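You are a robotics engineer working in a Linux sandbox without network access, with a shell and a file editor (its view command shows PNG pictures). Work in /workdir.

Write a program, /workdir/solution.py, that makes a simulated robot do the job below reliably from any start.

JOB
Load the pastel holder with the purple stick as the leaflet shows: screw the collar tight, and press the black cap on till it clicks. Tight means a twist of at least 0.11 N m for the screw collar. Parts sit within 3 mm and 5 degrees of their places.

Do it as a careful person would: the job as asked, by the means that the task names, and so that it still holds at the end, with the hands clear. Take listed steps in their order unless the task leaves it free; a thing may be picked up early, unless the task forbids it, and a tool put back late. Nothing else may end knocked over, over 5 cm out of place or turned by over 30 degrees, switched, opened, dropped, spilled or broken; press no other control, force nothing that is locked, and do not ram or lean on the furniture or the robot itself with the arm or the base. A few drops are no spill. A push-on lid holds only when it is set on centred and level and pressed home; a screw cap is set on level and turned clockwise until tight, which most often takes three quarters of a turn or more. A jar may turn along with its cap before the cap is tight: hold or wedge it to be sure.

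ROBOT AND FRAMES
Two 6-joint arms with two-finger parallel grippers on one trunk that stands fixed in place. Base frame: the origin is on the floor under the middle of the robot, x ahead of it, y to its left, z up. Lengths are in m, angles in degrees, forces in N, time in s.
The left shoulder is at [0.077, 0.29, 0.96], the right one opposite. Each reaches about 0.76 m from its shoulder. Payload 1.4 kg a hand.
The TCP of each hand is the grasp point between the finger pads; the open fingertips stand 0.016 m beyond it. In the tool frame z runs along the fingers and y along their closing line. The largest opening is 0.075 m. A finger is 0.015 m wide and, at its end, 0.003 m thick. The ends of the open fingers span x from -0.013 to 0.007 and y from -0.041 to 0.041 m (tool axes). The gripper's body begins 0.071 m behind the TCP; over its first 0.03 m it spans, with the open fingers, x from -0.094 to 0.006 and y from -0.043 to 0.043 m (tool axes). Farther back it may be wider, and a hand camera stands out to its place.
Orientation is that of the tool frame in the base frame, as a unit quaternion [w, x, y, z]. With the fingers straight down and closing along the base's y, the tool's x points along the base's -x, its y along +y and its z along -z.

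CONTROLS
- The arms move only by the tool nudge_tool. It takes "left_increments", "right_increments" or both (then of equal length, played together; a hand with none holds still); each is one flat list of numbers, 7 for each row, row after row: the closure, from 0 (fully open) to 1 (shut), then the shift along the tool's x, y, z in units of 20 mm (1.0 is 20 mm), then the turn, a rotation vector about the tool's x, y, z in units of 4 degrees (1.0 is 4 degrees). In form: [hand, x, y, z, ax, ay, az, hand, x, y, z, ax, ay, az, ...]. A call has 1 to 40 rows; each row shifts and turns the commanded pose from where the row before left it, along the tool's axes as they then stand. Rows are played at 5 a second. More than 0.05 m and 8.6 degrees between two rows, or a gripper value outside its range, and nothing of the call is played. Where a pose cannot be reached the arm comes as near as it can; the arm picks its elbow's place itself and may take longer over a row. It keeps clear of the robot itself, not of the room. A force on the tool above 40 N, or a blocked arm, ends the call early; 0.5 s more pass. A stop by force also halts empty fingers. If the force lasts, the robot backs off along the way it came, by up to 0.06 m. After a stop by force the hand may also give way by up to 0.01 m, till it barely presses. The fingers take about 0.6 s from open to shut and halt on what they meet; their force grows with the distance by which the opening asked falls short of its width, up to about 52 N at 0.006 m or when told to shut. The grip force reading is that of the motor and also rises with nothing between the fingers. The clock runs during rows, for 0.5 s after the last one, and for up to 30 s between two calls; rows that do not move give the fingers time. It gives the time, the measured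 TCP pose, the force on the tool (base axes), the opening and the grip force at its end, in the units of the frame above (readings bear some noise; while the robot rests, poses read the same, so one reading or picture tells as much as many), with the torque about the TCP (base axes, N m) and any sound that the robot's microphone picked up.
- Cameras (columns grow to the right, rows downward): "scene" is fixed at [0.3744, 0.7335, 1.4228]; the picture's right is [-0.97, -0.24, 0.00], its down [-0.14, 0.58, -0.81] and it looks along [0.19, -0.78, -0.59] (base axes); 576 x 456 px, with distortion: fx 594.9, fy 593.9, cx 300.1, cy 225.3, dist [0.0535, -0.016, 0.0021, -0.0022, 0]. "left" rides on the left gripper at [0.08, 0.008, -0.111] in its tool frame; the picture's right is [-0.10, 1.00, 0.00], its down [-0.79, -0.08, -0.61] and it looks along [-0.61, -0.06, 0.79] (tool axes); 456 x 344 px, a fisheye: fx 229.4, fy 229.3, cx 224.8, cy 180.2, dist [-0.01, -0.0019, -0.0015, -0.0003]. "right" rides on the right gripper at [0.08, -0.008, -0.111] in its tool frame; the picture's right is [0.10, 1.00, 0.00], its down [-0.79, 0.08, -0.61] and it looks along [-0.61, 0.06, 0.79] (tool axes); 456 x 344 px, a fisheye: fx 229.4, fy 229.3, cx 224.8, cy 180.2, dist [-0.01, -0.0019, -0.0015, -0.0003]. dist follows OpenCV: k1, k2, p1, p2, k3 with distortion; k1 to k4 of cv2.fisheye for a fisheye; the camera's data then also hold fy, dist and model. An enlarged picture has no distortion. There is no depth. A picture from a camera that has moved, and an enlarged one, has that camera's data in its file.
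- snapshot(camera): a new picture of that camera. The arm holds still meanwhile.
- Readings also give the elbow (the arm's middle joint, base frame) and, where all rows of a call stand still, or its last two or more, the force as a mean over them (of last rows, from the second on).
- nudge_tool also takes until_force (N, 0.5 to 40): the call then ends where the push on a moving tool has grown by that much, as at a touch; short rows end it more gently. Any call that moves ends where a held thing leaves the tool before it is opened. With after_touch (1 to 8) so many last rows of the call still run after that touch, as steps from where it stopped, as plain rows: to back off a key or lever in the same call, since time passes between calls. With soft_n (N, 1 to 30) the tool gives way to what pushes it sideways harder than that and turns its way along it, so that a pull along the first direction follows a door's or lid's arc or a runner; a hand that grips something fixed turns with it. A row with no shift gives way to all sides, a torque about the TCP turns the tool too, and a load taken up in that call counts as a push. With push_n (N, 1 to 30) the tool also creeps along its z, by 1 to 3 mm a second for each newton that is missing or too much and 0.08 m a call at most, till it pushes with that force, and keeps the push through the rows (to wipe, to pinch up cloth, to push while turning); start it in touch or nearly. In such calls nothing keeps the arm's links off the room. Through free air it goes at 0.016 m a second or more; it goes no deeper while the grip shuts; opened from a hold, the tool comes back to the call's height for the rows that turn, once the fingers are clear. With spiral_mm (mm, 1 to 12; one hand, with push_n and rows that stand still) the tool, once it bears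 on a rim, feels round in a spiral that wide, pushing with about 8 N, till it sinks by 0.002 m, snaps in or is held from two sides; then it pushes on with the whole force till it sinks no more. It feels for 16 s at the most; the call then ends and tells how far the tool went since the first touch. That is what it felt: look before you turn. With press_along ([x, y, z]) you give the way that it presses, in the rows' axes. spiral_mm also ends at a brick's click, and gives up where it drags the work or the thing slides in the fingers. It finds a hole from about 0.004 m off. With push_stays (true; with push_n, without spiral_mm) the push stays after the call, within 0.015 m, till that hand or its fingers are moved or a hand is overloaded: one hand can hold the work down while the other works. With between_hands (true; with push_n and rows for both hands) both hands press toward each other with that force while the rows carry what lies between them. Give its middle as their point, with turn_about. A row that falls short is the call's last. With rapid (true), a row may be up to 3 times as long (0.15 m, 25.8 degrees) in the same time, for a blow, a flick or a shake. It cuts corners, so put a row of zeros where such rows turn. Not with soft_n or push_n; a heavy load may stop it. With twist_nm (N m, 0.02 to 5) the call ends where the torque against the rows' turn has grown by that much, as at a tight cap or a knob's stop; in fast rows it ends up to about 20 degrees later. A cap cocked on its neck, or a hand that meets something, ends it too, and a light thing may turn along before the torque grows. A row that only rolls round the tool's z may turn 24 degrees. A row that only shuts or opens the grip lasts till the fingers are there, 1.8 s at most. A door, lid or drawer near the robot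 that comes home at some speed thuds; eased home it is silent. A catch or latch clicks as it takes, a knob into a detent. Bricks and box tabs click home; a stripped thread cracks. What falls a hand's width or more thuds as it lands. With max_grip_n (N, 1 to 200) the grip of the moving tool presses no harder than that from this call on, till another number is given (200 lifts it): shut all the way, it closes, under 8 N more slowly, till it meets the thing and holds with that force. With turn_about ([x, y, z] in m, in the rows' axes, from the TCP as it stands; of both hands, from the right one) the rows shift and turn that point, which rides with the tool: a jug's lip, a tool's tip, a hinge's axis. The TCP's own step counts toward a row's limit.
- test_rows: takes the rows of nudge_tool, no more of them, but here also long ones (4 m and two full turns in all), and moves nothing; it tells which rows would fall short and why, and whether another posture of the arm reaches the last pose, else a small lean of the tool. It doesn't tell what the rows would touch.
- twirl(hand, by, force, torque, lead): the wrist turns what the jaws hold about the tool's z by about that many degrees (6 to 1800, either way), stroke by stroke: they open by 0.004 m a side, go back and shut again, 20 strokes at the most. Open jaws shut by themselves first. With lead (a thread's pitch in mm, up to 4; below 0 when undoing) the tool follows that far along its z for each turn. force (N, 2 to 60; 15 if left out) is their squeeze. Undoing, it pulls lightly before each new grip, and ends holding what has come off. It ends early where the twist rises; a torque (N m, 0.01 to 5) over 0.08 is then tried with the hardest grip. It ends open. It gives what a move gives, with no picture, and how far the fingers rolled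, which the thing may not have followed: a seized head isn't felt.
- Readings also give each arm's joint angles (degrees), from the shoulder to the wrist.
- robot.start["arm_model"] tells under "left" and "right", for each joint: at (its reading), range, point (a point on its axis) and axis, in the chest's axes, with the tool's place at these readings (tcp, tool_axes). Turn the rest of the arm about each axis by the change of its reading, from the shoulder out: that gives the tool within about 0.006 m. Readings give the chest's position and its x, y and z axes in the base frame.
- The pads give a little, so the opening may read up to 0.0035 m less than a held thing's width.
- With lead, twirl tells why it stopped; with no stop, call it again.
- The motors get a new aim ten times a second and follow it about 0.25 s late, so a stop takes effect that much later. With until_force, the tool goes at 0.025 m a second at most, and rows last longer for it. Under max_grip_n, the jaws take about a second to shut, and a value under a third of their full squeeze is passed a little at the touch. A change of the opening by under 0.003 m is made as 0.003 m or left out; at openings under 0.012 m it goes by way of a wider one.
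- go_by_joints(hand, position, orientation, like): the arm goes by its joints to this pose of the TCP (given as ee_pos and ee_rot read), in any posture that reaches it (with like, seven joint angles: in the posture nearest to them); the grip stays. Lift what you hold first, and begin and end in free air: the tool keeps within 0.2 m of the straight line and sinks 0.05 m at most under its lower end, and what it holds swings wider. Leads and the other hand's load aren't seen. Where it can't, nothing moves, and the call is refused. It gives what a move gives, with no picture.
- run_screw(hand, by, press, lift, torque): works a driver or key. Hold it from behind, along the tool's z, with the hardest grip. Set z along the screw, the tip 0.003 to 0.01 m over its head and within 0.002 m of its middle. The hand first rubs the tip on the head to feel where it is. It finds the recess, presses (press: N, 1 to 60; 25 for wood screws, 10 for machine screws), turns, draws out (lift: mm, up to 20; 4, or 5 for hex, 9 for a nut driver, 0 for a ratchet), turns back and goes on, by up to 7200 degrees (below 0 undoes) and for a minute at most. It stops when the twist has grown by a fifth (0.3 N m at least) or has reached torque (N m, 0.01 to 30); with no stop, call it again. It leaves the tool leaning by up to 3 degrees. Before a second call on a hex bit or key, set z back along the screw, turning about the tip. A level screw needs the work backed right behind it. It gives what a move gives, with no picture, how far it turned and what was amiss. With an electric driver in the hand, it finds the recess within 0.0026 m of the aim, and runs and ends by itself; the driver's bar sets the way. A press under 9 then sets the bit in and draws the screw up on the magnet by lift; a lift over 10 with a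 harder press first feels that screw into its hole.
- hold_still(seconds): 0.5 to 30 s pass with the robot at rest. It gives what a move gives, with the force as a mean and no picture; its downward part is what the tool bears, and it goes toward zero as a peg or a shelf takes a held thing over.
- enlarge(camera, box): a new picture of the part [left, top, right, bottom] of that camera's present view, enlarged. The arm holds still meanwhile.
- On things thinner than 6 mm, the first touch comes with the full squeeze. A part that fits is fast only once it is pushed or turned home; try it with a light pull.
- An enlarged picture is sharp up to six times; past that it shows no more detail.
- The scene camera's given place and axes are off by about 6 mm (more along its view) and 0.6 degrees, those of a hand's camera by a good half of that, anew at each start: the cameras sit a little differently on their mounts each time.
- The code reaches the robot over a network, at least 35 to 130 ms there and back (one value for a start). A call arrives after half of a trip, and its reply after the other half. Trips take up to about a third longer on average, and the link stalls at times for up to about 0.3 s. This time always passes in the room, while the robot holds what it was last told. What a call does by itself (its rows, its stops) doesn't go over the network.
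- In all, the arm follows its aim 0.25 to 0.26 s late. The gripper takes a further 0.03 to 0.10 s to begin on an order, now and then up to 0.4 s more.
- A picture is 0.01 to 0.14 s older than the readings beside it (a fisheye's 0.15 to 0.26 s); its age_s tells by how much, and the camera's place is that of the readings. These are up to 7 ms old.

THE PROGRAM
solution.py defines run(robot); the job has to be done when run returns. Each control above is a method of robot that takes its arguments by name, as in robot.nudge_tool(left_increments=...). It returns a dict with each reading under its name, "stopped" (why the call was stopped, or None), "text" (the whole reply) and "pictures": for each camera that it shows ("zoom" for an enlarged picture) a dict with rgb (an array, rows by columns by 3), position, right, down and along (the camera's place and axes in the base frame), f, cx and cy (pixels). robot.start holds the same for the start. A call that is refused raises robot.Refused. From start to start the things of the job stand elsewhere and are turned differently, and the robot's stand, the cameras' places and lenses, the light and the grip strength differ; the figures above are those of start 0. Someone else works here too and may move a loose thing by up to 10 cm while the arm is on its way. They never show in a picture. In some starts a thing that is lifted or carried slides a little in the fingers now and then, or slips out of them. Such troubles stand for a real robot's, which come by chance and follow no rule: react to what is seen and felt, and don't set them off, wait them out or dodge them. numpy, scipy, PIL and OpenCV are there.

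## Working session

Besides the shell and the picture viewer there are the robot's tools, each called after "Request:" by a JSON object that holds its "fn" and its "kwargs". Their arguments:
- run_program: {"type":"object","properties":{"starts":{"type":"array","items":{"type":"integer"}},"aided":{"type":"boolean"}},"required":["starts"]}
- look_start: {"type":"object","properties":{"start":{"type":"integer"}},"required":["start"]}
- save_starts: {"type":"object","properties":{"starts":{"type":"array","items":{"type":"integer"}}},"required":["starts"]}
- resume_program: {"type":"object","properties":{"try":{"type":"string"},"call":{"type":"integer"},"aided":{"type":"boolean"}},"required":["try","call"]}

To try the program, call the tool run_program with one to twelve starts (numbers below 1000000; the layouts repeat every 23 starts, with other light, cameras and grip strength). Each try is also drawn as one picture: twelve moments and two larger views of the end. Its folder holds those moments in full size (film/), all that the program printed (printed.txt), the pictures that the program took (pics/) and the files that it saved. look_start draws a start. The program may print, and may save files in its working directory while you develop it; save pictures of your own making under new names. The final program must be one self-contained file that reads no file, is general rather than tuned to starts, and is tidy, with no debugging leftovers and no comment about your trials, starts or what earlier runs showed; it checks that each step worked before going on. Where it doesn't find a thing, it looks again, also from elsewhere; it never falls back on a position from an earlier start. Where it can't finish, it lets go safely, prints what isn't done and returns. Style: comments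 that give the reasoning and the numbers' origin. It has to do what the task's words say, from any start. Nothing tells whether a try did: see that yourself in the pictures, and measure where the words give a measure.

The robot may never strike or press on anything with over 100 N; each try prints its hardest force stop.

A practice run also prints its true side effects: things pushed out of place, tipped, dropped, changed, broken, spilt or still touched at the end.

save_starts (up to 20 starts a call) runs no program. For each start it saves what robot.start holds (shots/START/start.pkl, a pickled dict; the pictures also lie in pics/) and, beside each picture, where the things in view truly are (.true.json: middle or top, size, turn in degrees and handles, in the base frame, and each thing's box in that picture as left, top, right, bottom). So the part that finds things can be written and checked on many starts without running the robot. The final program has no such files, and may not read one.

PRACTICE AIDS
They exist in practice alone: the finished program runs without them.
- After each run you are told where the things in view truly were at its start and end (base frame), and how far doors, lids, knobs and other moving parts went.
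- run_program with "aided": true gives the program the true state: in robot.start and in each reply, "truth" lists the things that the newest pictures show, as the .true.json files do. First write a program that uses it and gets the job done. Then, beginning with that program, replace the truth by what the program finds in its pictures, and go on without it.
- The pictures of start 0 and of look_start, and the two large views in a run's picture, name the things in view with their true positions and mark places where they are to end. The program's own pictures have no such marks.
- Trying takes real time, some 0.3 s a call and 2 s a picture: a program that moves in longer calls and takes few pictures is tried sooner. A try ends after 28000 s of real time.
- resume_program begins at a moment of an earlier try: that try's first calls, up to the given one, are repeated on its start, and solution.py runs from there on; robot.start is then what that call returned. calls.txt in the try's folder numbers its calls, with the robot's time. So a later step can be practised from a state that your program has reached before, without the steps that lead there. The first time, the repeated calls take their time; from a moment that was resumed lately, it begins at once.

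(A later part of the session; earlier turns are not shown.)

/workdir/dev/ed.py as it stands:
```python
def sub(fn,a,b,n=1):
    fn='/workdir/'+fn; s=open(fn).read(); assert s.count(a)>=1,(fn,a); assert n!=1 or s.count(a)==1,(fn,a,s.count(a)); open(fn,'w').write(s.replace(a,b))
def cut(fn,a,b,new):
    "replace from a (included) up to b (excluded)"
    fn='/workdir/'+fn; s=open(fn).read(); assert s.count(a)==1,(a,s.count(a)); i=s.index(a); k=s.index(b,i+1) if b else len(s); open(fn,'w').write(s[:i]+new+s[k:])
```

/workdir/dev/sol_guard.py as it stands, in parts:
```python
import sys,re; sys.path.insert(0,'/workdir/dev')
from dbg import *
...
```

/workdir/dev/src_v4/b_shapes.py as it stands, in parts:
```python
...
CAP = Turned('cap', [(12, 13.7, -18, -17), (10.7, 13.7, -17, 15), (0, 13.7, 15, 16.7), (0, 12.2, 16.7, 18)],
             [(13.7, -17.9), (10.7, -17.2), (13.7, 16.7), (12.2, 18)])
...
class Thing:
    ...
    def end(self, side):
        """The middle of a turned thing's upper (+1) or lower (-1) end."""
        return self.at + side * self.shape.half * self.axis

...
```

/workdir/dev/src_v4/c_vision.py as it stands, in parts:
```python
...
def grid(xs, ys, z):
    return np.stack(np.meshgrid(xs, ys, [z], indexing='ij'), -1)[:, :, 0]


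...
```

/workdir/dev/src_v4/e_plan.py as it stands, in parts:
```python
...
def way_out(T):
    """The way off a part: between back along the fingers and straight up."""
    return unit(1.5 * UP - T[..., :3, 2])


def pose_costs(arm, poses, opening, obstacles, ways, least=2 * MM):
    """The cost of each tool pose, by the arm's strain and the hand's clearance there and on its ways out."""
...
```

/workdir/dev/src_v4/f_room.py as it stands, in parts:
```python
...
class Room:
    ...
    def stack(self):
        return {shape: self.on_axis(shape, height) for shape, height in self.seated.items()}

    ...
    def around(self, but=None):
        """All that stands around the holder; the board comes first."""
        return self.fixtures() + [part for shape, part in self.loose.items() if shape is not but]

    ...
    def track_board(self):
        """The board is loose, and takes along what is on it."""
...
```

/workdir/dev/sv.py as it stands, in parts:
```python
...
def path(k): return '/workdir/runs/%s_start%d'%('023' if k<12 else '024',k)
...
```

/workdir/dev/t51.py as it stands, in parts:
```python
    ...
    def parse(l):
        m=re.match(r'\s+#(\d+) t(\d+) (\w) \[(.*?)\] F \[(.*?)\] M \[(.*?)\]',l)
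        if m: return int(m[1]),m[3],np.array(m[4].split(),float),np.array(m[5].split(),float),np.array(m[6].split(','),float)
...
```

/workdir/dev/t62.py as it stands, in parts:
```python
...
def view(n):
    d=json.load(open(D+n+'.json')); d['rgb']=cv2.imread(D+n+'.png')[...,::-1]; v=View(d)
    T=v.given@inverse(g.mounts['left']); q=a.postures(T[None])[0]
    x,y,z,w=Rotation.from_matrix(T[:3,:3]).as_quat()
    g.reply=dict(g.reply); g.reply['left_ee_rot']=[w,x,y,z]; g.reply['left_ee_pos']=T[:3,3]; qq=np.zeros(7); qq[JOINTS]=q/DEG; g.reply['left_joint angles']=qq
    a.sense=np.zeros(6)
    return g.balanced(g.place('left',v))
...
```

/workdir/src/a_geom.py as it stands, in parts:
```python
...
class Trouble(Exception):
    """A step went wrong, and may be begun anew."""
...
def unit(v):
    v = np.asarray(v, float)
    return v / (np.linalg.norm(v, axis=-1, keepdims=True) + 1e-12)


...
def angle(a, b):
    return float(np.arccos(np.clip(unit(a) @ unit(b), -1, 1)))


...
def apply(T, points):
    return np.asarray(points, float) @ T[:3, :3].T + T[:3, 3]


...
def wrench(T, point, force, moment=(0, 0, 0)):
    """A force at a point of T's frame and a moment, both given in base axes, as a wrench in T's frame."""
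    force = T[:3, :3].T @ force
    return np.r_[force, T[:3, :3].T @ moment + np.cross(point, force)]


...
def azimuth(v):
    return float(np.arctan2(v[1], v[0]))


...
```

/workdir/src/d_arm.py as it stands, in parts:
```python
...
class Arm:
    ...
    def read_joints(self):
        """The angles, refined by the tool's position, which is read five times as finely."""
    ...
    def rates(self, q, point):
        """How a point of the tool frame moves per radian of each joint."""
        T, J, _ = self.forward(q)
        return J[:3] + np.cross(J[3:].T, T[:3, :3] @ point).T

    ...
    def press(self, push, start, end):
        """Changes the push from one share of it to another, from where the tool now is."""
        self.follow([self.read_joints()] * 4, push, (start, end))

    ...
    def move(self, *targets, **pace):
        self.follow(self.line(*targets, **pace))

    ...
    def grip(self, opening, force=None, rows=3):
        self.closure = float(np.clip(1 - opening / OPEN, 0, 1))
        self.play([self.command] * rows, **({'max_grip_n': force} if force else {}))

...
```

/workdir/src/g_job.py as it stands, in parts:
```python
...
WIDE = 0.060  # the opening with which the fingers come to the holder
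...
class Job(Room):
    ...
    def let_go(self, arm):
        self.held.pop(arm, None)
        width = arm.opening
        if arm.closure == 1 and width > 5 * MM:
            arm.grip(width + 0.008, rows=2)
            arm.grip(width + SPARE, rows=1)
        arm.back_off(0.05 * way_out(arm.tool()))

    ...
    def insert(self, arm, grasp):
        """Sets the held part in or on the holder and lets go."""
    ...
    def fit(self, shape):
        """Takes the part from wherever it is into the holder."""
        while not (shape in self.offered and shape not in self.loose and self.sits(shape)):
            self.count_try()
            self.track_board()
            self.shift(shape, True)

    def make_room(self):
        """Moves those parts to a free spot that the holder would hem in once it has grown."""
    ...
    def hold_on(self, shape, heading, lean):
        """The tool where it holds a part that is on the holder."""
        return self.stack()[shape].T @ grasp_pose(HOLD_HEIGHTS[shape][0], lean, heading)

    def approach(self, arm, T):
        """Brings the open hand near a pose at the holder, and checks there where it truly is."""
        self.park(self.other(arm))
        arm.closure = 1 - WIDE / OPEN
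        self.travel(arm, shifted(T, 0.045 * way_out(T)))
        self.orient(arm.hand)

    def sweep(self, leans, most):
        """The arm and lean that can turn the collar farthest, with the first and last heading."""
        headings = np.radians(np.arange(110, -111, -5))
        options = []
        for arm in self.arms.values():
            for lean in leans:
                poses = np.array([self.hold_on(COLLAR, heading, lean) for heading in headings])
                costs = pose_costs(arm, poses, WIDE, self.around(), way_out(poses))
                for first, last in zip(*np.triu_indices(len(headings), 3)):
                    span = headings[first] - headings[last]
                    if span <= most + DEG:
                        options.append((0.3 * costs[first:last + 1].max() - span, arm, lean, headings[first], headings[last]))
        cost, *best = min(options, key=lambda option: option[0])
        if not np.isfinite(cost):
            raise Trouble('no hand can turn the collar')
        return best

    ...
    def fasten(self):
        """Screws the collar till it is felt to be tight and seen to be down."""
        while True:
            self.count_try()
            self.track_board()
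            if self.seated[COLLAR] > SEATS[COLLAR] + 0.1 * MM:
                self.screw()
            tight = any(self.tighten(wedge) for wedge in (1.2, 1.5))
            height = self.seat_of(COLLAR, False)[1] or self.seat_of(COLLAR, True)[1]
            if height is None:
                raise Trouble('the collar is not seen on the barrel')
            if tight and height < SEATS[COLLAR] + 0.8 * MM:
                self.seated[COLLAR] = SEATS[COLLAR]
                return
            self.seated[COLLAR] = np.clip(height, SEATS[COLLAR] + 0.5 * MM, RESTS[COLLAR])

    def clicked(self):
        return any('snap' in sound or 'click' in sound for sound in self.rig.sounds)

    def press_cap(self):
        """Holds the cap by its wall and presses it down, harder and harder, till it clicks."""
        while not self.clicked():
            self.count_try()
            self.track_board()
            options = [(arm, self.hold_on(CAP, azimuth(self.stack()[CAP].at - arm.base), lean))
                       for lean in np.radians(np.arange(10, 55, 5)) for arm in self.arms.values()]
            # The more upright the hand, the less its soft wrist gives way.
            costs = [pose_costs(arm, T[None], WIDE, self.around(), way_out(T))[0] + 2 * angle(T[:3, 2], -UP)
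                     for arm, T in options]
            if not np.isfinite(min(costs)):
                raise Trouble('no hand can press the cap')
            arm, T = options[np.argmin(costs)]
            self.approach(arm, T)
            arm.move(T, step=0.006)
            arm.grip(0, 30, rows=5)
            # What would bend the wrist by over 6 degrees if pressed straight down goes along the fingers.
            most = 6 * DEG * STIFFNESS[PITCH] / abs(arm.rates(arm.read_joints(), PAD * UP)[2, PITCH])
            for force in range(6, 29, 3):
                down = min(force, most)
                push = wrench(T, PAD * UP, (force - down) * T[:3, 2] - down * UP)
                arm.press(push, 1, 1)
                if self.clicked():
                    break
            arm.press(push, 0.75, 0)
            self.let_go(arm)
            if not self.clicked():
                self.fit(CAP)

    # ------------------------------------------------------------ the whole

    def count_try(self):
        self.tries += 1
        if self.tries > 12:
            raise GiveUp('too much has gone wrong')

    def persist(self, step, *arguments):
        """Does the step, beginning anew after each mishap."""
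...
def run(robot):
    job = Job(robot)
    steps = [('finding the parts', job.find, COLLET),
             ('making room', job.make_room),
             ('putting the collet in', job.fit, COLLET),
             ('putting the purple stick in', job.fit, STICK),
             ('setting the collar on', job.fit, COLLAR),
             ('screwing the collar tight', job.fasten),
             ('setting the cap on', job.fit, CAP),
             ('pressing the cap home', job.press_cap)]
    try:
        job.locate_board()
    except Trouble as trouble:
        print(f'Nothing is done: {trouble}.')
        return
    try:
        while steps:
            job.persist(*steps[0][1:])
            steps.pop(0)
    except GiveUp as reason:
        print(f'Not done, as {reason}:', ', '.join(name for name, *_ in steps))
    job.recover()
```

```bash
cd /workdir; python3 - <<'EOF'
import sys; sys.path.insert(0,'/workdir/dev')
from ed import *
cut('src/g_job.py','''    def press_cap(self):''','''    # ------------------------------------------------------------ the whole''','''    def press_cap(self):
        """Holds the cap by its wall and presses it down, harder and harder, till it clicks."""
        options = [(arm, self.hold_on(CAP, azimuth(self.stack()[CAP].at - arm.base), lean))
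                   for lean in np.radians(np.arange(10, 55, 5)) for arm in self.arms.values()]
        # The more upright the hand, the less its soft wrist gives way.
        costs = [pose_costs(arm, T[None], WIDE, self.around(), way_out(T))[0] + 2 * angle(T[:3, 2], -UP)
                 for arm, T in options]
        if not np.isfinite(min(costs)):
            raise Trouble('no hand can press the cap')
        arm, T = options[np.argmin(costs)]
        self.approach(arm, T)
        arm.move(T, step=0.006)
        arm.grip(0, 30, rows=5)
        # What would bend the wrist by over 6 degrees if pressed straight down goes along the fingers.
        most = 6 * DEG * STIFFNESS[PITCH] / abs(arm.rates(arm.read_joints(), PAD * UP)[2, PITCH])
        for force in range(6, 31, 3):  # push fits take 6 to 30 N
            down = min(force, most)
            push = wrench(T, PAD * UP, (force - down) * T[:3, 2] - down * UP)
            arm.press(push, 1, 1)
            if self.clicked():
                break
        arm.press(push, 0.75, 0)
        self.let_go(arm)

    def close(self):
        """Sets the cap on and presses it, till it has been heard to click."""
        while not (CAP in self.seated and self.clicked()):
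            self.count_try()
            self.fit(CAP)
            self.track_board()
            self.press_cap()

''')
sub('src/g_job.py','''             ('setting the cap on', job.fit, CAP),
             ('pressing the cap home', job.press_cap)]''','''             ('pressing the cap on', job.close)]''')
sub('src/g_job.py','''            self.count_try()
            self.track_board()
            if self.seated[COLLAR] >''','''            self.count_try()
            if COLLAR not in self.seated:
                self.fit(COLLAR)
            self.track_board()
            if self.seated[COLLAR] >''')
sub('src/g_job.py','''            if height is None:
                raise Trouble''','''            if height is None:
                del self.seated[COLLAR]
                raise Trouble''')
sub('src/g_job.py','''             ('setting the collar on', job.fit, COLLAR),
             ('screwing the collar tight', job.fasten),''','''             ('screwing the collar on tight', job.fasten),''')
sub('src/g_job.py','''"""Screws the collar till it is felt''','''"""Sets the collar on and screws it, till it is felt''')
EOF
cat > src/0_head.py <<'EOF'
"""Loads the pastel holder: collet, purple stick, screw collar and cap, in the leaflet's order.

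The parts fit with under a millimetre of play, while the arms' readings are off by millimetres and
degrees. So the program goes by what it sees:

- The loading board's outline is the yardstick. Each picture of it teaches a Kalman filter the
  errors of that camera and of the arm that carries it.
- Parts are found by colour, then recognised and placed by fitting their edges to enlarged pictures.
- Over the holder, both hands' cameras measure the held part against what it goes on, and single
  joints then aim it, since friction spoils small moves of several joints together.
- The barrel stands loose in its socket. The hand that turns the collar holds the barrel too, by
  pressing it down and, for the last twist, by jamming it aslant.

Each step is checked by sight, feel or sound, and is begun anew after a mishap.
Poses are 4 x 4 matrices in the base frame; lengths are in m and angles in radians unless marked.
"""
EOF
cat > dev/build.py <<'EOF'
import glob,re,ast,collections
F=sorted(glob.glob('/workdir/src/*.py'))
code=open(F[0]).read()+'\n\n\n'.join(open(f).read().strip('\n') for f in F[1:])+'\n'
open('/workdir/dev/built.py','w').write(code)
tree=ast.parse(code); defs=set(); uses=collections.Counter()
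for n in ast.walk(tree):
    if isinstance(n,(ast.FunctionDef,ast.ClassDef)): defs.add(n.name)
    if isinstance(n,ast.Name): (defs.add(n.id) if isinstance(n.ctx,ast.Store) else uses.update([n.id]))
    if isinstance(n,ast.Attribute): (defs.add(n.attr) if isinstance(n.ctx,ast.Store) else uses.update([n.attr]))
    if isinstance(n,ast.arg): defs.add(n.arg)
print('unused',[d for d in defs if not uses[d]])
import builtins
print('undefined',{n.id for n in ast.walk(tree) if isinstance(n,ast.Name) and n.id not in defs and not hasattr(builtins,n.id)})
for f in ast.walk(tree):
    if isinstance(f,ast.FunctionDef):
        u={n.id for n in ast.walk(f) if isinstance(n,ast.Name) and isinstance(n.ctx,ast.Load)}
        st={n.id for n in ast.walk(f) if isinstance(n,ast.Name) and isinstance(n.ctx,ast.Store)}|{a.arg for a in f.args.args}
        if st-u-{'_','self'}: print('local unused',f.name,st-u-{'_','self'})
print('lines',code.count('\n'),'long',[i+1 for i,l in enumerate(code.split('\n')) if len(l)>120])
EOF
python3 dev/build.py; sed -n '/^    def fasten/,/^    def clicked/p' src/g_job.py
```

```text
unused ['_']
undefined {'reason', 'block_diag', 'np', 'trouble', 'Rotation', 'ConvexHull', 'cv2'}
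local unused follow {'command'}
lines 2250 long [176, 872, 874, 1423, 1884, 2104]
    def fasten(self):
        """Sets the collar on and screws it, till it is felt to be tight and seen to be down."""
        while True:
            self.count_try()
            if COLLAR not in self.seated:
                self.fit(COLLAR)
            self.track_board()
            if self.seated[COLLAR] > SEATS[COLLAR] + 0.1 * MM:
                self.screw()
            tight = any(self.tighten(wedge) for wedge in (1.2, 1.5))
            height = self.seat_of(COLLAR, False)[1] or self.seat_of(COLLAR, True)[1]
            if height is None:
                del self.seated[COLLAR]
                raise Trouble('the collar is not seen on the barrel')
            if tight and height < SEATS[COLLAR] + 0.8 * MM:
                self.seated[COLLAR] = SEATS[COLLAR]
                return
            self.seated[COLLAR] = np.clip(height, SEATS[COLLAR] + 0.5 * MM, RESTS[COLLAR])

    def clicked(self):
```

```bash
cd /workdir; for n in 176 872 874 1423 1884 2104; do sed -n ${n}p dev/built.py; done; grep -n "'press_cap'" dev/full.py | cut -c1-80
```

```text
        rims = {(r, h) for _, r, low, high in self.tubes for h in (low, high) if high - low > 3 * MM or abs(h) == self.half}
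    areas = [apply(cap.T, np.vstack([r * MM * ring for r in radii]) + end * CAP.half * UP) for radii in ((3, 5.5, 8), (11.3,))]
    if end * unit(view.eye - cap.end(end)) @ cap.axis < 0.3 or any(len(s) < 0.65 * len(a) for s, a in zip(shown, areas)):
                costs[live] += np.where(gaps < needed, np.inf, share * 0.3 * np.maximum(ample - gaps, 0) / (ample - needed))
        spots = apply(self.rig.board, [(x, y, 0) for x in (-0.08, -0.06, -0.03, 0.0) for y in np.arange(-0.18, 0.19, 0.02)])
                        options.append((0.3 * costs[first:last + 1].max() - span, arm, lean, headings[first], headings[last]))
6:    trace(spy,S.Job,['fit','plan','take','lay','insert','screw','tighten','swe
7:          {**{k:shown for k in('sits','seat_of','search','press_cap')},'inspec
```

```bash
cd /workdir; python3 - <<'EOF'
import sys; sys.path.insert(0,'/workdir/dev')
from ed import *
sub('src/b_shapes.py','''for h in (low, high) if high - low > 3 * MM or abs(h) == self.half}''','''for h in (low, high)
                if high - low > 3 * MM or abs(h) == self.half}''')
sub('src/c_vision2.py','''+ end * CAP.half * UP) for radii in ((3, 5.5, 8), (11.3,))]''','''+ end * CAP.half * UP)
             for radii in ((3, 5.5, 8), (11.3,))]''')
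sub('src/c_vision2.py','''    if end * unit(view.eye - cap.end(end)) @ cap.axis < 0.3 or any(len(s) < 0.65 * len(a) for s, a in zip(shown, areas)):''',
'''    facing = end * unit(view.eye - cap.end(end)) @ cap.axis
    if facing < 0.3 or any(len(s) < 0.65 * len(a) for s, a in zip(shown, areas)):''')
sub('src/e_plan.py','''                costs[live] += np.where(gaps < needed, np.inf, share * 0.3 * np.maximum(ample - gaps, 0) / (ample - needed))''',
'''                tightness = np.maximum(ample - gaps, 0) / (ample - needed)
                costs[live] += np.where(gaps < needed, np.inf, share * 0.3 * tightness)''')
sub('src/g_job.py','''        spots = apply(self.rig.board, [(x, y, 0) for x in (-0.08, -0.06, -0.03, 0.0) for y in np.arange(-0.18, 0.19, 0.02)])''',
'''        spots = apply(self.rig.board, grid([-0.08, -0.06, -0.03, 0.0], np.arange(-0.18, 0.19, 0.02), 0).reshape(-1, 3))''')
sub('src/g_job.py','''                    span = headings[first] - headings[last]
                    if span <= most + DEG:
                        options.append((0.3 * costs[first:last + 1].max() - span, arm, lean, headings[first], headings[last]))''',
'''                    turn = headings[first] - headings[last]
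                    if turn <= most + DEG:
                        cost = 0.3 * costs[first:last + 1].max() - turn
                        options.append((cost, arm, lean, headings[first], headings[last]))''')
sub('src/g_job.py','if self.tries > 12:','if self.tries > 30:')
EOF
python3 dev/build.py; cp dev/sol_full.py solution.py; cd dev; python3 -c "import full"
```

```text
unused ['_']
undefined {'np', 'cv2', 'trouble', 'Rotation', 'ConvexHull', 'block_diag', 'reason'}
local unused follow {'command'}
lines 2255 long []
```

Request:
{"fn": "run_program", "kwargs": {"starts": [69,70,71,72,73,74,75,76,77,78,79,80], "aided": true}}

```text
start 69: the program ran to its end; ended at 686 s after 404 calls; force stops 0; side effects: none; picture: runs/041_start69/film.png
truly, at the start (base frame, m): collet middle [0.523, 0.067, 0.762], turned -34.0 degrees; purple pastel stick middle [0.651, 0.21, 0.775], turned -68.0 degrees; screw collar middle [0.517, -0.136, 0.76], turned -56.0 degrees; holder cap middle [0.482, -0.055, 0.762], turned -81.0 degrees; orange pastel stick middle [0.587, 0.175, 0.775], turned -90.0 degrees; holder barrel middle [0.617, 0.1, 0.8], turned -90.0 degrees; teal pastel stick middle [0.587, 0.275, 0.775], turned -90.0 degrees; loading board middle [0.587, 0.1, 0.76], turned -90.0 degrees
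truly, at the end (base frame, m): screw collar middle [0.618, 0.1, 0.861], turned -162.0 degrees; holder cap middle [0.618, 0.1, 0.887], turned -154.0 degrees

start 70: the program ran to its end; ended at 783 s after 420 calls; force stops 0; side effects: none; picture: runs/041_start70/film.png
truly, at the start (base frame, m): collet middle [0.39, -0.039, 0.762], turned 70.0 degrees; purple pastel stick middle [0.488, 0.288, 0.775], turned 94.0 degrees; screw collar middle [0.344, 0.058, 0.763], turned 62.0 degrees; holder cap middle [0.42, -0.149, 0.754], turned -132.0 degrees; orange pastel stick middle [0.437, 0.175, 0.775], turned -90.0 degrees; holder barrel middle [0.467, 0.1, 0.8], turned -90.0 degrees; teal pastel stick middle [0.437, 0.275, 0.775], turned -90.0 degrees; loading board middle [0.437, 0.1, 0.76], turned -90.0 degrees; red duster middle [0.419, -0.603, 0.754], its own corners [[0.502, -0.542, 0.741], [0.498, -0.656, 0.741], [0.428, -0.717, 0.741], [0.298, -0.573, 0.741]], 42% lying open; orange duster middle [0.599, -0.439, 0.755], its own corners [[0.618, -0.413, 0.741], [0.629, -0.497, 0.741], [0.558, -0.39, 0.741], [0.543, -0.328, 0.741]], 35% lying open
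truly, at the end (base frame, m): screw collar middle [0.467, 0.1, 0.861], turned -121.0 degrees; holder cap middle [0.467, 0.1, 0.887], turned 154.0 degrees; teal pastel stick middle [0.437, 0.275, 0.775], turned -90.0 degrees; orange pastel stick middle [0.437, 0.175, 0.775], turned -90.0 degrees; red duster middle [0.419, -0.603, 0.754], its own corners [[0.502, -0.542, 0.741], [0.498, -0.656, 0.741], [0.428, -0.717, 0.741], [0.298, -0.573, 0.741]], 42% lying open; holder barrel middle [0.467, 0.1, 0.8], turned 70.0 degrees; loading board middle [0.437, 0.1, 0.76], turned -90.0 degrees

start 71: the program ran to its end; ended at 693 s after 416 calls; force stops 0; side effects: none; picture: runs/041_start71/film.png
truly, at the start (base frame, m): collet middle [0.44, -0.296, 0.754], turned 147.0 degrees; purple pastel stick middle [0.449, 0.109, 0.775], turned 121.0 degrees; screw collar middle [0.415, -0.187, 0.763], turned -74.0 degrees; holder cap middle [0.508, -0.259, 0.762], turned 49.0 degrees; orange pastel stick middle [0.487, 0.025, 0.775], turned -90.0 degrees; holder barrel middle [0.517, -0.05, 0.8], turned -90.0 degrees; teal pastel stick middle [0.487, 0.125, 0.775], turned -90.0 degrees; loading board middle [0.487, -0.05, 0.76], turned -90.0 degrees
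truly, at the end (base frame, m): screw collar middle [0.518, -0.05, 0.861], turned 101.0 degrees; holder cap middle [0.518, -0.05, 0.887], turned -106.0 degrees; yellow painting shirt middle [0.472, 0.585, 0.764], its own corners (two of the hem, then the upper outer ends) [[0.447, 0.612, 0.741], [0.434, 0.564, 0.742], [0.496, 0.494, 0.741], [0.377, 0.663, 0.743]], the middle of its top edge [0.474, 0.626, 0.741], 25% lying open; teal pastel stick middle [0.487, 0.126, 0.775], turned -90.0 degrees

start 72: the program ran to its end; ended at 741 s after 410 calls; force stops 0; side effects: none; picture: runs/041_start72/film.png
truly, at the start (base frame, m): collet middle [0.475, -0.028, 0.762], turned -131.0 degrees; purple pastel stick middle [0.391, 0.175, 0.775], turned 81.0 degrees; screw collar middle [0.483, -0.09, 0.763], turned 124.0 degrees; holder cap middle [0.567, -0.114, 0.762], turned -97.0 degrees; orange pastel stick middle [0.487, 0.125, 0.775], turned -90.0 degrees; holder barrel middle [0.517, 0.05, 0.8], turned -90.0 degrees; teal pastel stick middle [0.487, 0.225, 0.775], turned -90.0 degrees; loading board middle [0.487, 0.05, 0.76], turned -90.0 degrees
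truly, at the end (base frame, m): screw collar middle [0.517, 0.05, 0.861], turned -65.0 degrees; holder cap middle [0.517, 0.05, 0.887], turned -152.0 degrees; teal pastel stick middle [0.487, 0.225, 0.775], turned -90.0 degrees; orange pastel stick middle [0.487, 0.125, 0.775], turned -90.0 degrees; red duster middle [0.469, -0.653, 0.754], its own corners [[0.552, -0.592, 0.741], [0.549, -0.706, 0.741], [0.478, -0.767, 0.741], [0.348, -0.623, 0.741]], 42% lying open

start 73: the program ran to its end; ended at 834 s after 466 calls; force stops 0; side effects: none; picture: runs/041_start73/film.png
truly, at the start (base frame, m): collet middle [0.467, 0.023, 0.762], turned 132.0 degrees; purple pastel stick middle [0.437, 0.2, 0.775], turned -143.0 degrees; screw collar middle [0.624, -0.03, 0.756], turned -91.0 degrees; holder cap middle [0.393, -0.01, 0.762], turned 42.0 degrees; orange pastel stick middle [0.487, 0.125, 0.775], turned -90.0 degrees; teal pastel stick middle [0.487, 0.225, 0.775], turned -90.0 degrees; holder barrel middle [0.517, 0.05, 0.8], turned -90.0 degrees; loading board middle [0.487, 0.05, 0.76], turned -90.0 degrees
truly, at the end (base frame, m): screw collar middle [0.517, 0.05, 0.861], turned -25.0 degrees; holder cap middle [0.517, 0.05, 0.887], turned -103.0 degrees; teal pastel stick middle [0.487, 0.226, 0.775], turned -90.0 degrees

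start 74: the program ran to its end; ended at 732 s after 426 calls; force stops 0; side effects: none; picture: runs/041_start74/film.png
truly, at the start (base frame, m): collet middle [0.406, -0.128, 0.762], turned -86.0 degrees; purple pastel stick middle [0.537, 0.09, 0.775], turned -108.0 degrees; screw collar middle [0.538, -0.064, 0.763], turned 100.0 degrees; holder cap middle [0.439, -0.082, 0.762], turned 34.0 degrees; orange pastel stick middle [0.487, 0.075, 0.775], turned -90.0 degrees; holder barrel middle [0.517, 0.0, 0.8], turned -90.0 degrees; teal pastel stick middle [0.487, 0.175, 0.775], turned -90.0 degrees; loading board middle [0.487, 0.0, 0.76], turned -90.0 degrees
truly, at the end (base frame, m): screw collar middle [0.518, 0.0, 0.861], turned -125.0 degrees; holder cap middle [0.518, 0.0, 0.887], turned -174.0 degrees; teal pastel stick middle [0.488, 0.175, 0.775], turned -90.0 degrees; yellow painting shirt middle [0.472, 0.635, 0.764], its own corners (two of the hem, then the upper outer ends) [[0.447, 0.662, 0.741], [0.434, 0.614, 0.742], [0.496, 0.544, 0.741], [0.377, 0.713, 0.743]], the middle of its top edge [0.474, 0.676, 0.741], 25% lying open

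start 75: the program ran to its end; ended at 850 s after 495 calls; force stops 0; side effects: none; picture: runs/041_start75/film.png
truly, at the start (base frame, m): collet middle [0.448, -0.153, 0.762], turned 146.0 degrees; purple pastel stick middle [0.5, 0.043, 0.775], turned -117.0 degrees; screw collar middle [0.525, -0.157, 0.763], turned -28.0 degrees; holder cap middle [0.495, -0.27, 0.762], turned -163.0 degrees; teal pastel stick middle [0.537, 0.075, 0.775], turned -90.0 degrees; orange pastel stick middle [0.537, -0.025, 0.775], turned -90.0 degrees; holder barrel middle [0.567, -0.1, 0.8], turned -90.0 degrees; loading board middle [0.537, -0.1, 0.76], turned -90.0 degrees
truly, at the end (base frame, m): screw collar middle [0.567, -0.1, 0.861], turned 145.0 degrees; holder cap middle [0.567, -0.1, 0.887], turned 96.0 degrees
the right arm was stopped: stopped in row 6 (right hand): the held thing left the tool; the commanded pose is

start 76: the program ran to its end; ended at 770 s after 445 calls; force stops 0; side effects: none; picture: runs/041_start76/film.png
truly, at the start (base frame, m): collet middle [0.52, -0.161, 0.762], turned -56.0 degrees; purple pastel stick middle [0.447, 0.054, 0.775], turned 62.0 degrees; screw collar middle [0.505, -0.11, 0.763], turned -38.0 degrees; holder cap middle [0.399, -0.181, 0.754], turned 176.0 degrees; holder barrel middle [0.567, -0.1, 0.8], turned -90.0 degrees; teal pastel stick middle [0.537, 0.075, 0.775], turned -90.0 degrees; loading board middle [0.537, -0.1, 0.76], turned -90.0 degrees; orange pastel stick middle [0.537, -0.025, 0.775], turned -90.0 degrees
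truly, at the end (base frame, m): screw collar middle [0.568, -0.1, 0.861], turned 149.0 degrees; holder cap middle [0.568, -0.1, 0.887], turned -72.0 degrees; yellow painting shirt middle [0.522, 0.535, 0.764], its own corners (two of the hem, then the upper outer ends) [[0.497, 0.562, 0.741], [0.484, 0.514, 0.742], [0.546, 0.444, 0.741], [0.427, 0.613, 0.743]], the middle of its top edge [0.524, 0.576, 0.741], 25% lying open
the cap is no longer where it was

start 77: the program ran to its end; ended at 1284 s after 813 calls; force stops 0; side effects: none; picture: runs/041_start77/film.png
truly, at the start (base frame, m): collet middle [0.399, -0.147, 0.75], turned 90.0 degrees; purple pastel stick middle [0.468, 0.147, 0.775], turned 60.0 degrees; screw collar middle [0.439, -0.037, 0.763], turned 8.0 degrees; holder cap middle [0.51, -0.123, 0.762], turned -27.0 degrees; orange pastel stick middle [0.537, 0.075, 0.775], turned -90.0 degrees; teal pastel stick middle [0.537, 0.175, 0.775], turned -90.0 degrees; holder barrel middle [0.567, 0.0, 0.8], turned -90.0 degrees; loading board middle [0.537, 0.0, 0.76], turned -90.0 degrees
truly, at the end (base frame, m): collet middle [0.45, -0.106, 0.762], turned -41.0 degrees; purple pastel stick middle [0.468, 0.147, 0.775], turned 60.0 degrees; screw collar middle [0.439, -0.037, 0.763], turned 8.0 degrees; holder cap middle [0.512, -0.121, 0.762], turned 60.0 degrees; teal pastel stick middle [0.537, 0.175, 0.775], turned -90.0 degrees
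the collet is no longer where it was
the collet is nowhere to be seen
the collet is nowhere to be seen
Not done, as the collet is nowhere to be seen: putting the collet in, putting the purple stick in, screwing the collar on tight, pressing the cap on

start 78: the program ran to its end; ended at 724 s after 407 calls; force stops 0; side effects: none; picture: runs/041_start78/film.png
truly, at the start (base frame, m): collet middle [0.462, -0.195, 0.75], turned 1.0 degrees; purple pastel stick middle [0.421, 0.173, 0.775], turned 16.0 degrees; screw collar middle [0.394, -0.042, 0.763], turned 3.0 degrees; holder cap middle [0.573, -0.134, 0.762], turned -43.0 degrees; orange pastel stick middle [0.487, 0.125, 0.775], turned -90.0 degrees; teal pastel stick middle [0.487, 0.225, 0.775], turned -90.0 degrees; holder barrel middle [0.517, 0.05, 0.8], turned -90.0 degrees; loading board middle [0.487, 0.05, 0.76], turned -90.0 degrees
truly, at the end (base frame, m): screw collar middle [0.518, 0.05, 0.861], turned -177.0 degrees; holder cap middle [0.518, 0.05, 0.887], turned -136.0 degrees; teal pastel stick middle [0.488, 0.225, 0.775], turned -90.0 degrees; orange pastel stick middle [0.488, 0.125, 0.775], turned -90.0 degrees

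start 79: the program ran to its end; ended at 798 s after 438 calls; force stops 0; side effects: none; picture: runs/041_start79/film.png
truly, at the start (base frame, m): collet middle [0.46, -0.165, 0.762], turned -171.0 degrees; purple pastel stick middle [0.413, 0.162, 0.775], turned -116.0 degrees; screw collar middle [0.441, 0.011, 0.763], turned -137.0 degrees; holder cap middle [0.585, -0.097, 0.762], turned 167.0 degrees; orange pastel stick middle [0.487, 0.125, 0.775], turned -90.0 degrees; teal pastel stick middle [0.487, 0.225, 0.775], turned -90.0 degrees; holder barrel middle [0.517, 0.05, 0.8], turned -90.0 degrees; loading board middle [0.487, 0.05, 0.76], turned -90.0 degrees
truly, at the end (base frame, m): screw collar middle [0.517, 0.05, 0.861], turned 11.0 degrees; holder cap middle [0.517, 0.05, 0.887], turned -36.0 degrees; teal pastel stick middle [0.487, 0.225, 0.775], turned -90.0 degrees; orange pastel stick middle [0.487, 0.125, 0.775], turned -90.0 degrees

start 80: the program ran to its end; ended at 757 s after 422 calls; force stops 0; side effects: none; picture: runs/041_start80/film.png
truly, at the start (base frame, m): collet middle [0.381, -0.238, 0.762], turned -153.0 degrees; purple pastel stick middle [0.529, 0.009, 0.775], turned -112.0 degrees; screw collar middle [0.457, -0.308, 0.763], turned -38.0 degrees; holder cap middle [0.345, -0.192, 0.762], turned 120.0 degrees; teal pastel stick middle [0.437, 0.075, 0.775], turned -90.0 degrees; orange pastel stick middle [0.437, -0.025, 0.775], turned -90.0 degrees; holder barrel middle [0.467, -0.1, 0.8], turned -90.0 degrees; loading board middle [0.437, -0.1, 0.76], turned -90.0 degrees
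truly, at the end (base frame, m): screw collar middle [0.467, -0.1, 0.861], turned 151.0 degrees; holder cap middle [0.467, -0.1, 0.887], turned -135.0 degrees; yellow painting shirt middle [0.422, 0.535, 0.764], its own corners (two of the hem, then the upper outer ends) [[0.397, 0.562, 0.741], [0.384, 0.514, 0.742], [0.446, 0.444, 0.741], [0.327, 0.613, 0.743]], the middle of its top edge [0.424, 0.576, 0.741], 25% lying open; holder barrel middle [0.467, -0.1, 0.8], turned 75.0 degrees; teal pastel stick middle [0.437, 0.075, 0.775], turned -90.0 degrees
```

```bash
cd /workdir; python3 dev/t82.py 041; grep -h -E "PRINT|Traceback" runs/041_*/log.txt | cut -c1-150
```

```text
start69 [74 z865. c762. t0] S TT(.06 .17 .13 .18 .22 .24 .29 .21 .08 .07 .3 .36) [75 z861. c762. t0] [75 z861. c888. t0] P snap F[-2.8  1.2 11.4] [74 z861. c887. t0]
start70 [169 z865. c754. t0] S TT(.14 .14 .17 .19 .3 .29) [169 z861. c754. t0] [169 z861. c888. t0] P snap F[ 0.8 -0.4 10.8] [169 z861. c887. t0]
start71 [29 z865. c762. t0] S TT(.12 .11 .16 .22 .19 .21 .39 .27) [29 z861. c762. t0] [29 z861. c888. t0] P snap F[ 0.  -0.3 10.2] [29 z861. c887. t0]
start72 [222 z865. c762. t0] S TT(.12 .03 .1 .17 .13 .45 .37) [223 z861. c762. t0] [223 z861. c888. t0] P snap F[-1.1  0.1 10.2] [222 z861. c887. t0]
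start73 [281 z865. c762. t0] S TT(.11 .03 .06 .06 .12 .17 .14 .19 .07 .29 .35) [281 z861. c762. t0] [281 z861. c888. t0] P snap F[ 0.4 -0.3 10.1] [281 z861. c887. t0]
start74 [161 z865. c762. t0] S TT(.02 .05 -.01 .11 .18 .14 .4 .42) [161 z861. c762. t0] [160 z861. c888. t0] P snap F[-1.5 -0.5 12.7] [161 z861. c887. t0]
start75 [74 z865. c762. t0] S TT(.06 .08 .12 .19 .19 .16 .39 .33) [74 z861. c762. t0] STOP [74 z861. c762. t0] [74 z861. c888. t0] P snap F[-0.   0.   9.8] [74 z861. c887. t0]
start76 [76 z865. c754. t0] S TT(.1 .12 .14 .12 .18 .2 .35 .3) [75 z861. c754. t0] [75 z861. c888. t0] P snap F[-3.  -1.2 12.4] [75 z861. c887. t0]
start77 
start78 [111 z865. c762. t0] S TT(.14 .15 .13 .14 .19 .18 .21 .26 .23 .06 .33 .34) [111 z861. c762. t0] [111 z861. c888. t0] P snap F[ 1.5 -1.3 13.2] [111 z861. c887. t0]
start79 [317 z865. c762. t0] S TT(.08 .06 .04 .03 .11 .19 .19 .22 .26 .35) [317 z861. c762. t0] [317 z861. c888. t0] P snap F[ 1.8 -1.1 12.3] [317 z861. c887. t0]
start80 [76 z865. c762. t0] S TT(.14 .18 .17 .2 .25 .31) [76 z861. c762. t0] [76 z861. c888. t0] P snap F[-1.2 -0.2 12.9] [76 z861. c887. t0]
PRINT the right arm was stopped: stopped in row 6 (right hand): the held thing left the tool; the commanded pose is now the measured one
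PRINT the cap is no longer where it was
PRINT the collet is no longer where it was
PRINT the collet is nowhere to be seen
PRINT the collet is nowhere to be seen
PRINT Not done, as the collet is nowhere to be seen: putting the collet in, putting the purple stick in, screwing the collar on tight, pressing the ca
```

```bash
cd /workdir; grep -v -E "CAL|^   #|board_shift|track_board" runs/041_start77/log.txt | cut -c1-240 | head -150
```

```text
CHECKPOINT find_collet call 2
> search 0.3600 #2
> inspect (purple stick) [471. 148. 760.] #29
  REC 1 (158.9245, 0.9116, stick[470.7 149.  774.3][ -1.1   0.1 100. ])
  vote inf
< inspect None cpu 1.6
   LOOSE (stick[470.4 148.9 775.5][ -0.2   0.  100. ]) (158.9245)
> inspect (cap) [ 519. -122.  760.] #37
  REC 2 (160.9609, 0.8112, cap[ 512.4 -123.1  762.6][ 86.7 -49.9   0.6])
  vote 2.0
< inspect None cpu 1.6
   LOOSE (stick[470.4 148.9 775.5][ -0.2   0.  100. ], cap[ 513.  -122.9  761.7][ 86.7 -49.8   0.1]) (158.9245, 160.9609)
> inspect (collar, collet) [438. -38. 760.] #47
  REC 3 (183.0130, 0.7235, collar[441.1 -35.5 763.4][ -0.8  -0.2 100. ])
  vote inf
< inspect None cpu 2.3
   LOOSE (stick[470.4 148.9 775.5][ -0.2   0.  100. ], cap[ 513.  -122.9  761.7][ 86.7 -49.8   0.1], collar[441.  -35.5 763.5][ -0.1  -0.  100. ]) (158.9245, 160.9609, 183.0130)
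> inspect (collet) [ 405. -146.  760.] #55
  REC 4 (162.7517, 0.8098, collet[ 401.2 -146.   748.8][-100.   -0.   -2.])
  vote 4.3
< inspect None cpu 1.8
   LOOSE (stick[470.4 148.9 775.5][ -0.2   0.  100. ], cap[ 513.  -122.9  761.7][ 86.7 -49.8   0.1], collar[441.  -35.5 763.5][ -0.1  -0.  100. ], collet[ 400.6 -146.2  750. ][-100.     0.3   -0.1]) (158.9245, 160.9609, 183.0130, 162.7517)
< search None cpu 12.8
   TRUE collet [ 399. -147.  750.] y90 t90 | stick [468. 147. 775.] y60 t0 | collar [439. -37. 763.] y8 t0 | cap [ 510. -123.  762.] y-27 t90 | barrel [567.   0. 800.] y-90 t0 | board [537.   0. 760.] y-90 t0 |
CHECKPOINT make_room call 63
> make_room #63
> plan stick[470.4 148.9 775.5][ -0.2   0.  100. ] #63
< plan (0.0056, left, T[-5.3  1.9 21.7] z[ 66.4 -24.2 -70.7] x[-66.4  24.2 -70.7], T[-4.9  2.8 21.7] z[ 61.2 -35.4 -70.7] x[-61.2  35.4 -70.7], None) cpu 2.6
> plan collar[441.  -35.5 763.5][ -0.1  -0.  100. ] #63
< plan (0.2368, left, T[-4.3  3.6  3.7] z[ 54.2 -45.5 -70.7] x[-54.2  45.5 -70.7], T[-4.9  2.8  3.7] z[ 61.2 -35.4 -70.7] x[-61.2  35.4 -70.7], None) cpu 2.7
> plan cap[ 513.  -122.9  761.7][ 86.7 -49.8   0.1] #63
< plan (1.0525, right, T[-6.9  4.   2. ] z[ 86.6 -50.   -0. ] x[  -0.    0. -100.], T[-2.7 -7.5  2. ] z[34.2 94.  -0. ] x[  -0.   -0. -100.], None) cpu 1.5
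< make_room None cpu 6.7
CHECKPOINT fit_collet call 63
> fit collet #63
> plan collet[ 400.6 -146.2  750. ][-100.     0.3   -0.1] True #64
< plan (2.0978, right, T[ 8.5  0.  16.5] z[-70.7   0.  -70.7] x[-70.7   0.   70.7], T[ 1.5 -8.4 16.5] z[-12.3  69.6 -70.7] x[-12.3  69.6  70.7], collet[ 460. -179.  762.][  0.   0. 100.]) cpu 4.6
> take right collet[ 400.6 -146.2  750. ][-100.     0.3   -0.1] T[ 8.5  0.  16.5] z[-70.7   0.  -70.7] x[-70.7   0.   70.7] #64
> confirm right collet[ 400.6 -146.2  750. ][-100.     0.3   -0.1] #67
  REFIT 5 collet[ 402.1 -146.9  748.9][-100.    -0.1   -0.1] (82.3156, 0.8286)
< confirm collet[ 402.1 -146.9  748.9][-100.    -0.1   -0.1] cpu 0.1
> confirm right collet[ 402.1 -146.9  748.9][-100.    -0.1   -0.1] #69
  REFIT 6 collet[ 402.4 -147.7  749. ][-100.     0.3   -0.1] (86.5933, 0.8534)
< confirm collet[ 402.4 -147.7  749. ][-100.     0.3   -0.1] cpu 0.1
  < miss 0.0080 cpu 0.0
  < miss 0.0030 cpu 0.0
  < miss 0.0009 cpu 0.0
  < sink -0.0012 cpu 0.0
< take None cpu 0.4
> lay right collet[ 460. -179.  762.][  0.   0. 100.] T[ 1.5 -8.4 16.5] z[-12.3  69.6 -70.7] x[-12.3  69.6  70.7] #79
  < sink -0.0013 cpu 0.0
< lay None cpu 0.9
> inspect (collet) [ 460. -179.  762.] #88
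  REC 7 (112.9373, 0.6718, collet[ 454.6 -180.1  761.6][  0.7   0.4 100. ])
  vote 5.4
< inspect None cpu 1.7
   LOOSE (stick[470.4 148.9 775.5][ -0.2   0.  100. ], cap[ 513.  -122.9  761.7][ 86.7 -49.8   0.1], collar[441.  -35.5 763.5][ -0.1  -0.  100. ], collet[ 454.5 -180.1  762. ][  0.   0. 100.]) (158.9245, 160.9609, 183.0130, 112.9373)
> plan collet[ 454.5 -180.1  762. ][  0.   0. 100.] True #98
< plan (0.0056, left, T[-3.6  4.3 13.7] z[ 45.5 -54.2 -70.7] x[-45.5  54.2 -70.7], T[-4.9  2.8 13.7] z[ 61.2 -35.4 -70.7] x[-61.2  35.4 -70.7], None) cpu 2.1
> take left collet[ 454.5 -180.1  762. ][  0.   0. 100.] T[-3.6  4.3 13.7] z[ 45.5 -54.2 -70.7] x[-45.5  54.2 -70.7] #98
> confirm left collet[ 454.5 -180.1  762. ][  0.   0. 100.] #103
  REFIT 8 collet[ 455.9 -179.9  762.2][ -0.  -0. 100.] (-53.1981, 0.0494)
< confirm None cpu 0.1
PRINT the collet is no longer where it was
> recover #104
> lay_aside left #106
< lay_aside None cpu 0.0
> lay_aside left #108
< lay_aside None cpu 0.0
> lay_aside right #109
< lay_aside None cpu 0.0
> lay_aside right #109
< lay_aside None cpu 0.0
< recover None cpu 0.1
> fit collet #109
> search 0.3600 #110
> inspect (collet) [ 453. -110.  760.] #133
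  REC 9 (-37.2702, 0.2210, collet[ 456.4 -108.1  771.4][ 37.   10.7 -92.3])
< inspect None cpu 1.6
   LOOSE (stick[470.4 148.9 775.5][ -0.2   0.  100. ], cap[ 513.  -122.9  761.7][ 86.7 -49.8   0.1], collar[441.  -35.5 763.5][ -0.1  -0.  100. ]) (158.9245, 160.9609, 183.0130, 112.9373)
> inspect (collet) [ 372. -245.  760.] #141
  REC 10 (-53.4569, 0.1753, collet[ 356.3 -242.5  747.1][ -1.7 -99.9   3.7])
< inspect None cpu 1.5
   LOOSE (stick[470.4 148.9 775.5][ -0.2   0.  100. ], cap[ 513.  -122.9  761.7][ 86.7 -49.8   0.1], collar[441.  -35.5 763.5][ -0.1  -0.  100. ]) (158.9245, 160.9609, 183.0130, 112.9373)
> inspect (collet) [ 603. -335.  760.] #149
  REC 11 (-86.8000, 0.0000, collet[ 621.7 -326.9  753.1][ 50.  -86.6   0. ])
< inspect None cpu 1.4
   LOOSE (stick[470.4 148.9 775.5][ -0.2   0.  100. ], cap[ 513.  -122.9  761.7][ 86.7 -49.8   0.1], collar[441.  -35.5 763.5][ -0.1  -0.  100. ]) (158.9245, 160.9609, 183.0130, 112.9373)
> inspect (collet) [609. 340. 760.] #157
  REC 12 (-86.8045, 0.0014, collet[600.  345.7 758.7][ 69.8 -71.6  -1.2])
< inspect None cpu 1.8
   LOOSE (stick[470.4 148.9 775.5][ -0.2   0.  100. ], cap[ 513.  -122.9  761.7][ 86.7 -49.8   0.1], collar[441.  -35.5 763.5][ -0.1  -0.  100. ]) (158.9245, 160.9609, 183.0130, 112.9373)
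> inspect (collet) [378. 286. 760.] #167
  REC 13 (-62.7216, 0.1457, collet[345.4 283.8 754.2][  1.2 100.   -2.4])
< inspect None cpu 1.5
   LOOSE (stick[470.4 148.9 775.5][ -0.2   0.  100. ], cap[ 513.  -122.9  761.7][ 86.7 -49.8   0.1], collar[441.  -35.5 763.5][ -0.1  -0.  100. ]) (158.9245, 160.9609, 183.0130, 112.9373)
> inspect (collet) [711. 319. 760.] #175
  REC 14 (-80.9873, 0.0698, collet[737.2 326.  742.3][99.6 -0.6 -8.5])
< inspect None cpu 1.7
   LOOSE (stick[470.4 148.9 775.5][ -0.2   0.  100. ], cap[ 513.  -122.9  761.7][ 86.7 -49.8   0.1], collar[441.  -35.5 763.5][ -0.1  -0.  100. ]) (158.9245, 160.9609, 183.0130, 112.9373)
< search None cpu 12.8
   TRUE collet [ 450. -106.  762.] y-41 t0 | stick [468. 147. 775.] y60 t0 | collar [439. -37. 763.] y8 t0 | cap [ 512. -121.  762.] y60 t90 | barrel [567.   0. 800.] y-90 t0 | board [537.   0. 760.] y-90 t0 |
> search 0.4500 #183
> inspect (collet) [ 453. -110.  760.] #206
  REC 15 (-37.6675, 0.2197, collet[ 456.6 -107.9  770.3][ 33.2  10.6 -93.7])
< inspect None cpu 1.7
   LOOSE (stick[470.4 148.9 775.5][ -0.2   0.  100. ], cap[ 513.  -122.9  761.7][ 86.7 -49.8   0.1], collar[441.  -35.5 763.5][ -0.1  -0.  100. ]) (158.9245, 160.9609, 183.0130, 112.9373)
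> inspect (collet) [ 396. -413.  760.] #215
  REC 16 (-58.6030, 0.1377, collet[ 355.6 -391.4  780.6][98.  -0.2 19.7])
< inspect None cpu 1.4
   LOOSE (stick[470.4 148.9 775.5][ -0.2   0.  100. ], cap[ 513.  -122.9  761.7][ 86.7 -49.8   0.1], collar[441.  -35.5 763.5][ -0.1  -0.  100. ]) (158.9245, 160.9609, 183.0130, 112.9373)
> inspect (collet) [393. 403. 760.] #223
  REC 17 (-71.3232, 0.0757, collet[351.  393.9 756. ][97.4 22.7  1.7])
< inspect None cpu 1.4
   LOOSE (stick[470.4 148.9 775.5][ -0.2   0.  100. ], cap[ 513.  -122.9  761.7][ 86.7 -49.8   0.1], collar[441.  -35.5 763.5][ -0.1  -0.  100. ]) (158.9245, 160.9609, 183.0130, 112.9373)
> inspect (collet) [ 366. -353.  760.] #234
  REC 18 (-53.8453, 0.1752, collet[ 357.  -349.9  745.8][   0.2 -100.     0.1])
< inspect None cpu 1.4
   LOOSE (stick[470.4 148.9 775.5][ -0.2   0.  100. ], cap[ 513.  -122.9  761.7][ 86.7 -49.8   0.1], collar[441.  -35.5 763.5][ -0.1  -0.  100. ]) (158.9245, 160.9609, 183.0130, 112.9373)
> inspect (collet) [ 372. -248.  760.] #244
  REC 19 (-54.1664, 0.1736, collet[ 356.9 -249.4  745.6][ -1.5 -99.9   3.3])
< inspect None cpu 1.3
   LOOSE (stick[470.4 148.9 775.5][ -0.2   0.  100. ], cap[ 513.  -122.9  761.7][ 86.7 -49.8   0.1], collar[441.  -35.5 763.5][ -0.1  -0.  100. ]) (158.9245, 160.9609, 183.0130, 112.9373)
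> inspect (collet) [375. 283. 760.] #252
  REC 20 (-13.8610, 0.3057, collet[355.3 276.8 737.9][-91.2   0.3 -41. ])
< inspect None cpu 1.4
   LOOSE (stick[470.4 148.9 775.5][ -0.2   0.  100. ], cap[ 513.  -122.9  761.7][ 86.7 -49.8   0.1], collar[441.  -35.5 763.5][ -0.1  -0.  100. ]) (158.9245, 160.9609, 183.0130, 112.9373)
< search None cpu 12.8
   TRUE collet [ 450. -106.  762.] y-41 t0 | stick [468. 147. 775.] y60 t0 | collar [439. -37. 763.] y8 t0 | cap [ 512. -121.  762.] y60 t90 | barrel [567.   0. 800.] y-90 t0 | board [537.   0. 760.] y-90 t0 |
> search 0.5500 #262
> inspect (collet) [ 453. -110.  760.] #285
  REC 21 (-53.0314, 0.1606, collet[ 458.4 -110.2  774.4][ -8.6  -5.8 -99.5])
< inspect None cpu 1.4
   LOOSE (stick[470.4 148.9 775.5][ -0.2   0.  100. ], cap[ 513.  -122.9  761.7][ 86.7 -49.8   0.1], collar[441.  -35.5 763.5][ -0.1  -0.  100. ]) (158.9245, 160.9609, 183.0130, 112.9373)
> inspect (collet) [717. 511. 760.] #293
  REC 22 (-16.7070, 0.2879, collet[744.9 534.6 730.3][ -2.2  -4.8 -99.9])
< inspect None cpu 1.4
   LOOSE (stick[470.4 148.9 775.5][ -0.2   0.  100. ], cap[ 513.  -122.9  761.7][ 86.7 -49.8   0.1], collar[441.  -35.5 763.5][ -0.1  -0.  100. ]) (158.9245, 160.9609, 183.0130, 112.9373)
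> inspect (collet) [ 366. -350.  760.] #303
  REC 23 (-53.4730, 0.1764, collet[ 359.5 -356.1  740.9][  -1.1 -100.     2.5])
< inspect None cpu 1.2
   LOOSE (stick[470.4 148.9 775.5][ -0.2   0.  100. ], cap[ 513.  -122.9  761.7][ 86.7 -49.8   0.1], collar[441.  -35.5 763.5][ -0.1  -0.  100. ]) (158.9245, 160.9609, 183.0130, 112.9373)
> inspect (collet) [ 408. -434.  760.] #313
  REC 24 (-89.6000, 0.0000, collet[ 409.3 -455.1  732.1][86.6 50.   0. ])
< inspect None cpu 1.2
   LOOSE (stick[470.4 148.9 775.5][ -0.2   0.  100. ], cap[ 513.  -122.9  761.7][ 86.7 -49.8   0.1], collar[441.  -35.5 763.5][ -0.1  -0.  100. ]) (158.9245, 160.9609, 183.0130, 112.9373)
> inspect (collet) [ 372. -257.  760.] #321
  REC 25 (-52.9572, 0.1764, collet[ 357.9 -257.3  743.1][  -0.9 -100.     1.8])
< inspect None cpu 1.2
   LOOSE (stick[470.4 148.9 775.5][ -0.2   0.  100. ], cap[ 513.  -122.9  761.7][ 86.7 -49.8   0.1], collar[441.  -35.5 763.5][ -0.1  -0.  100. ]) (158.9245, 160.9609, 183.0130, 112.9373)
```

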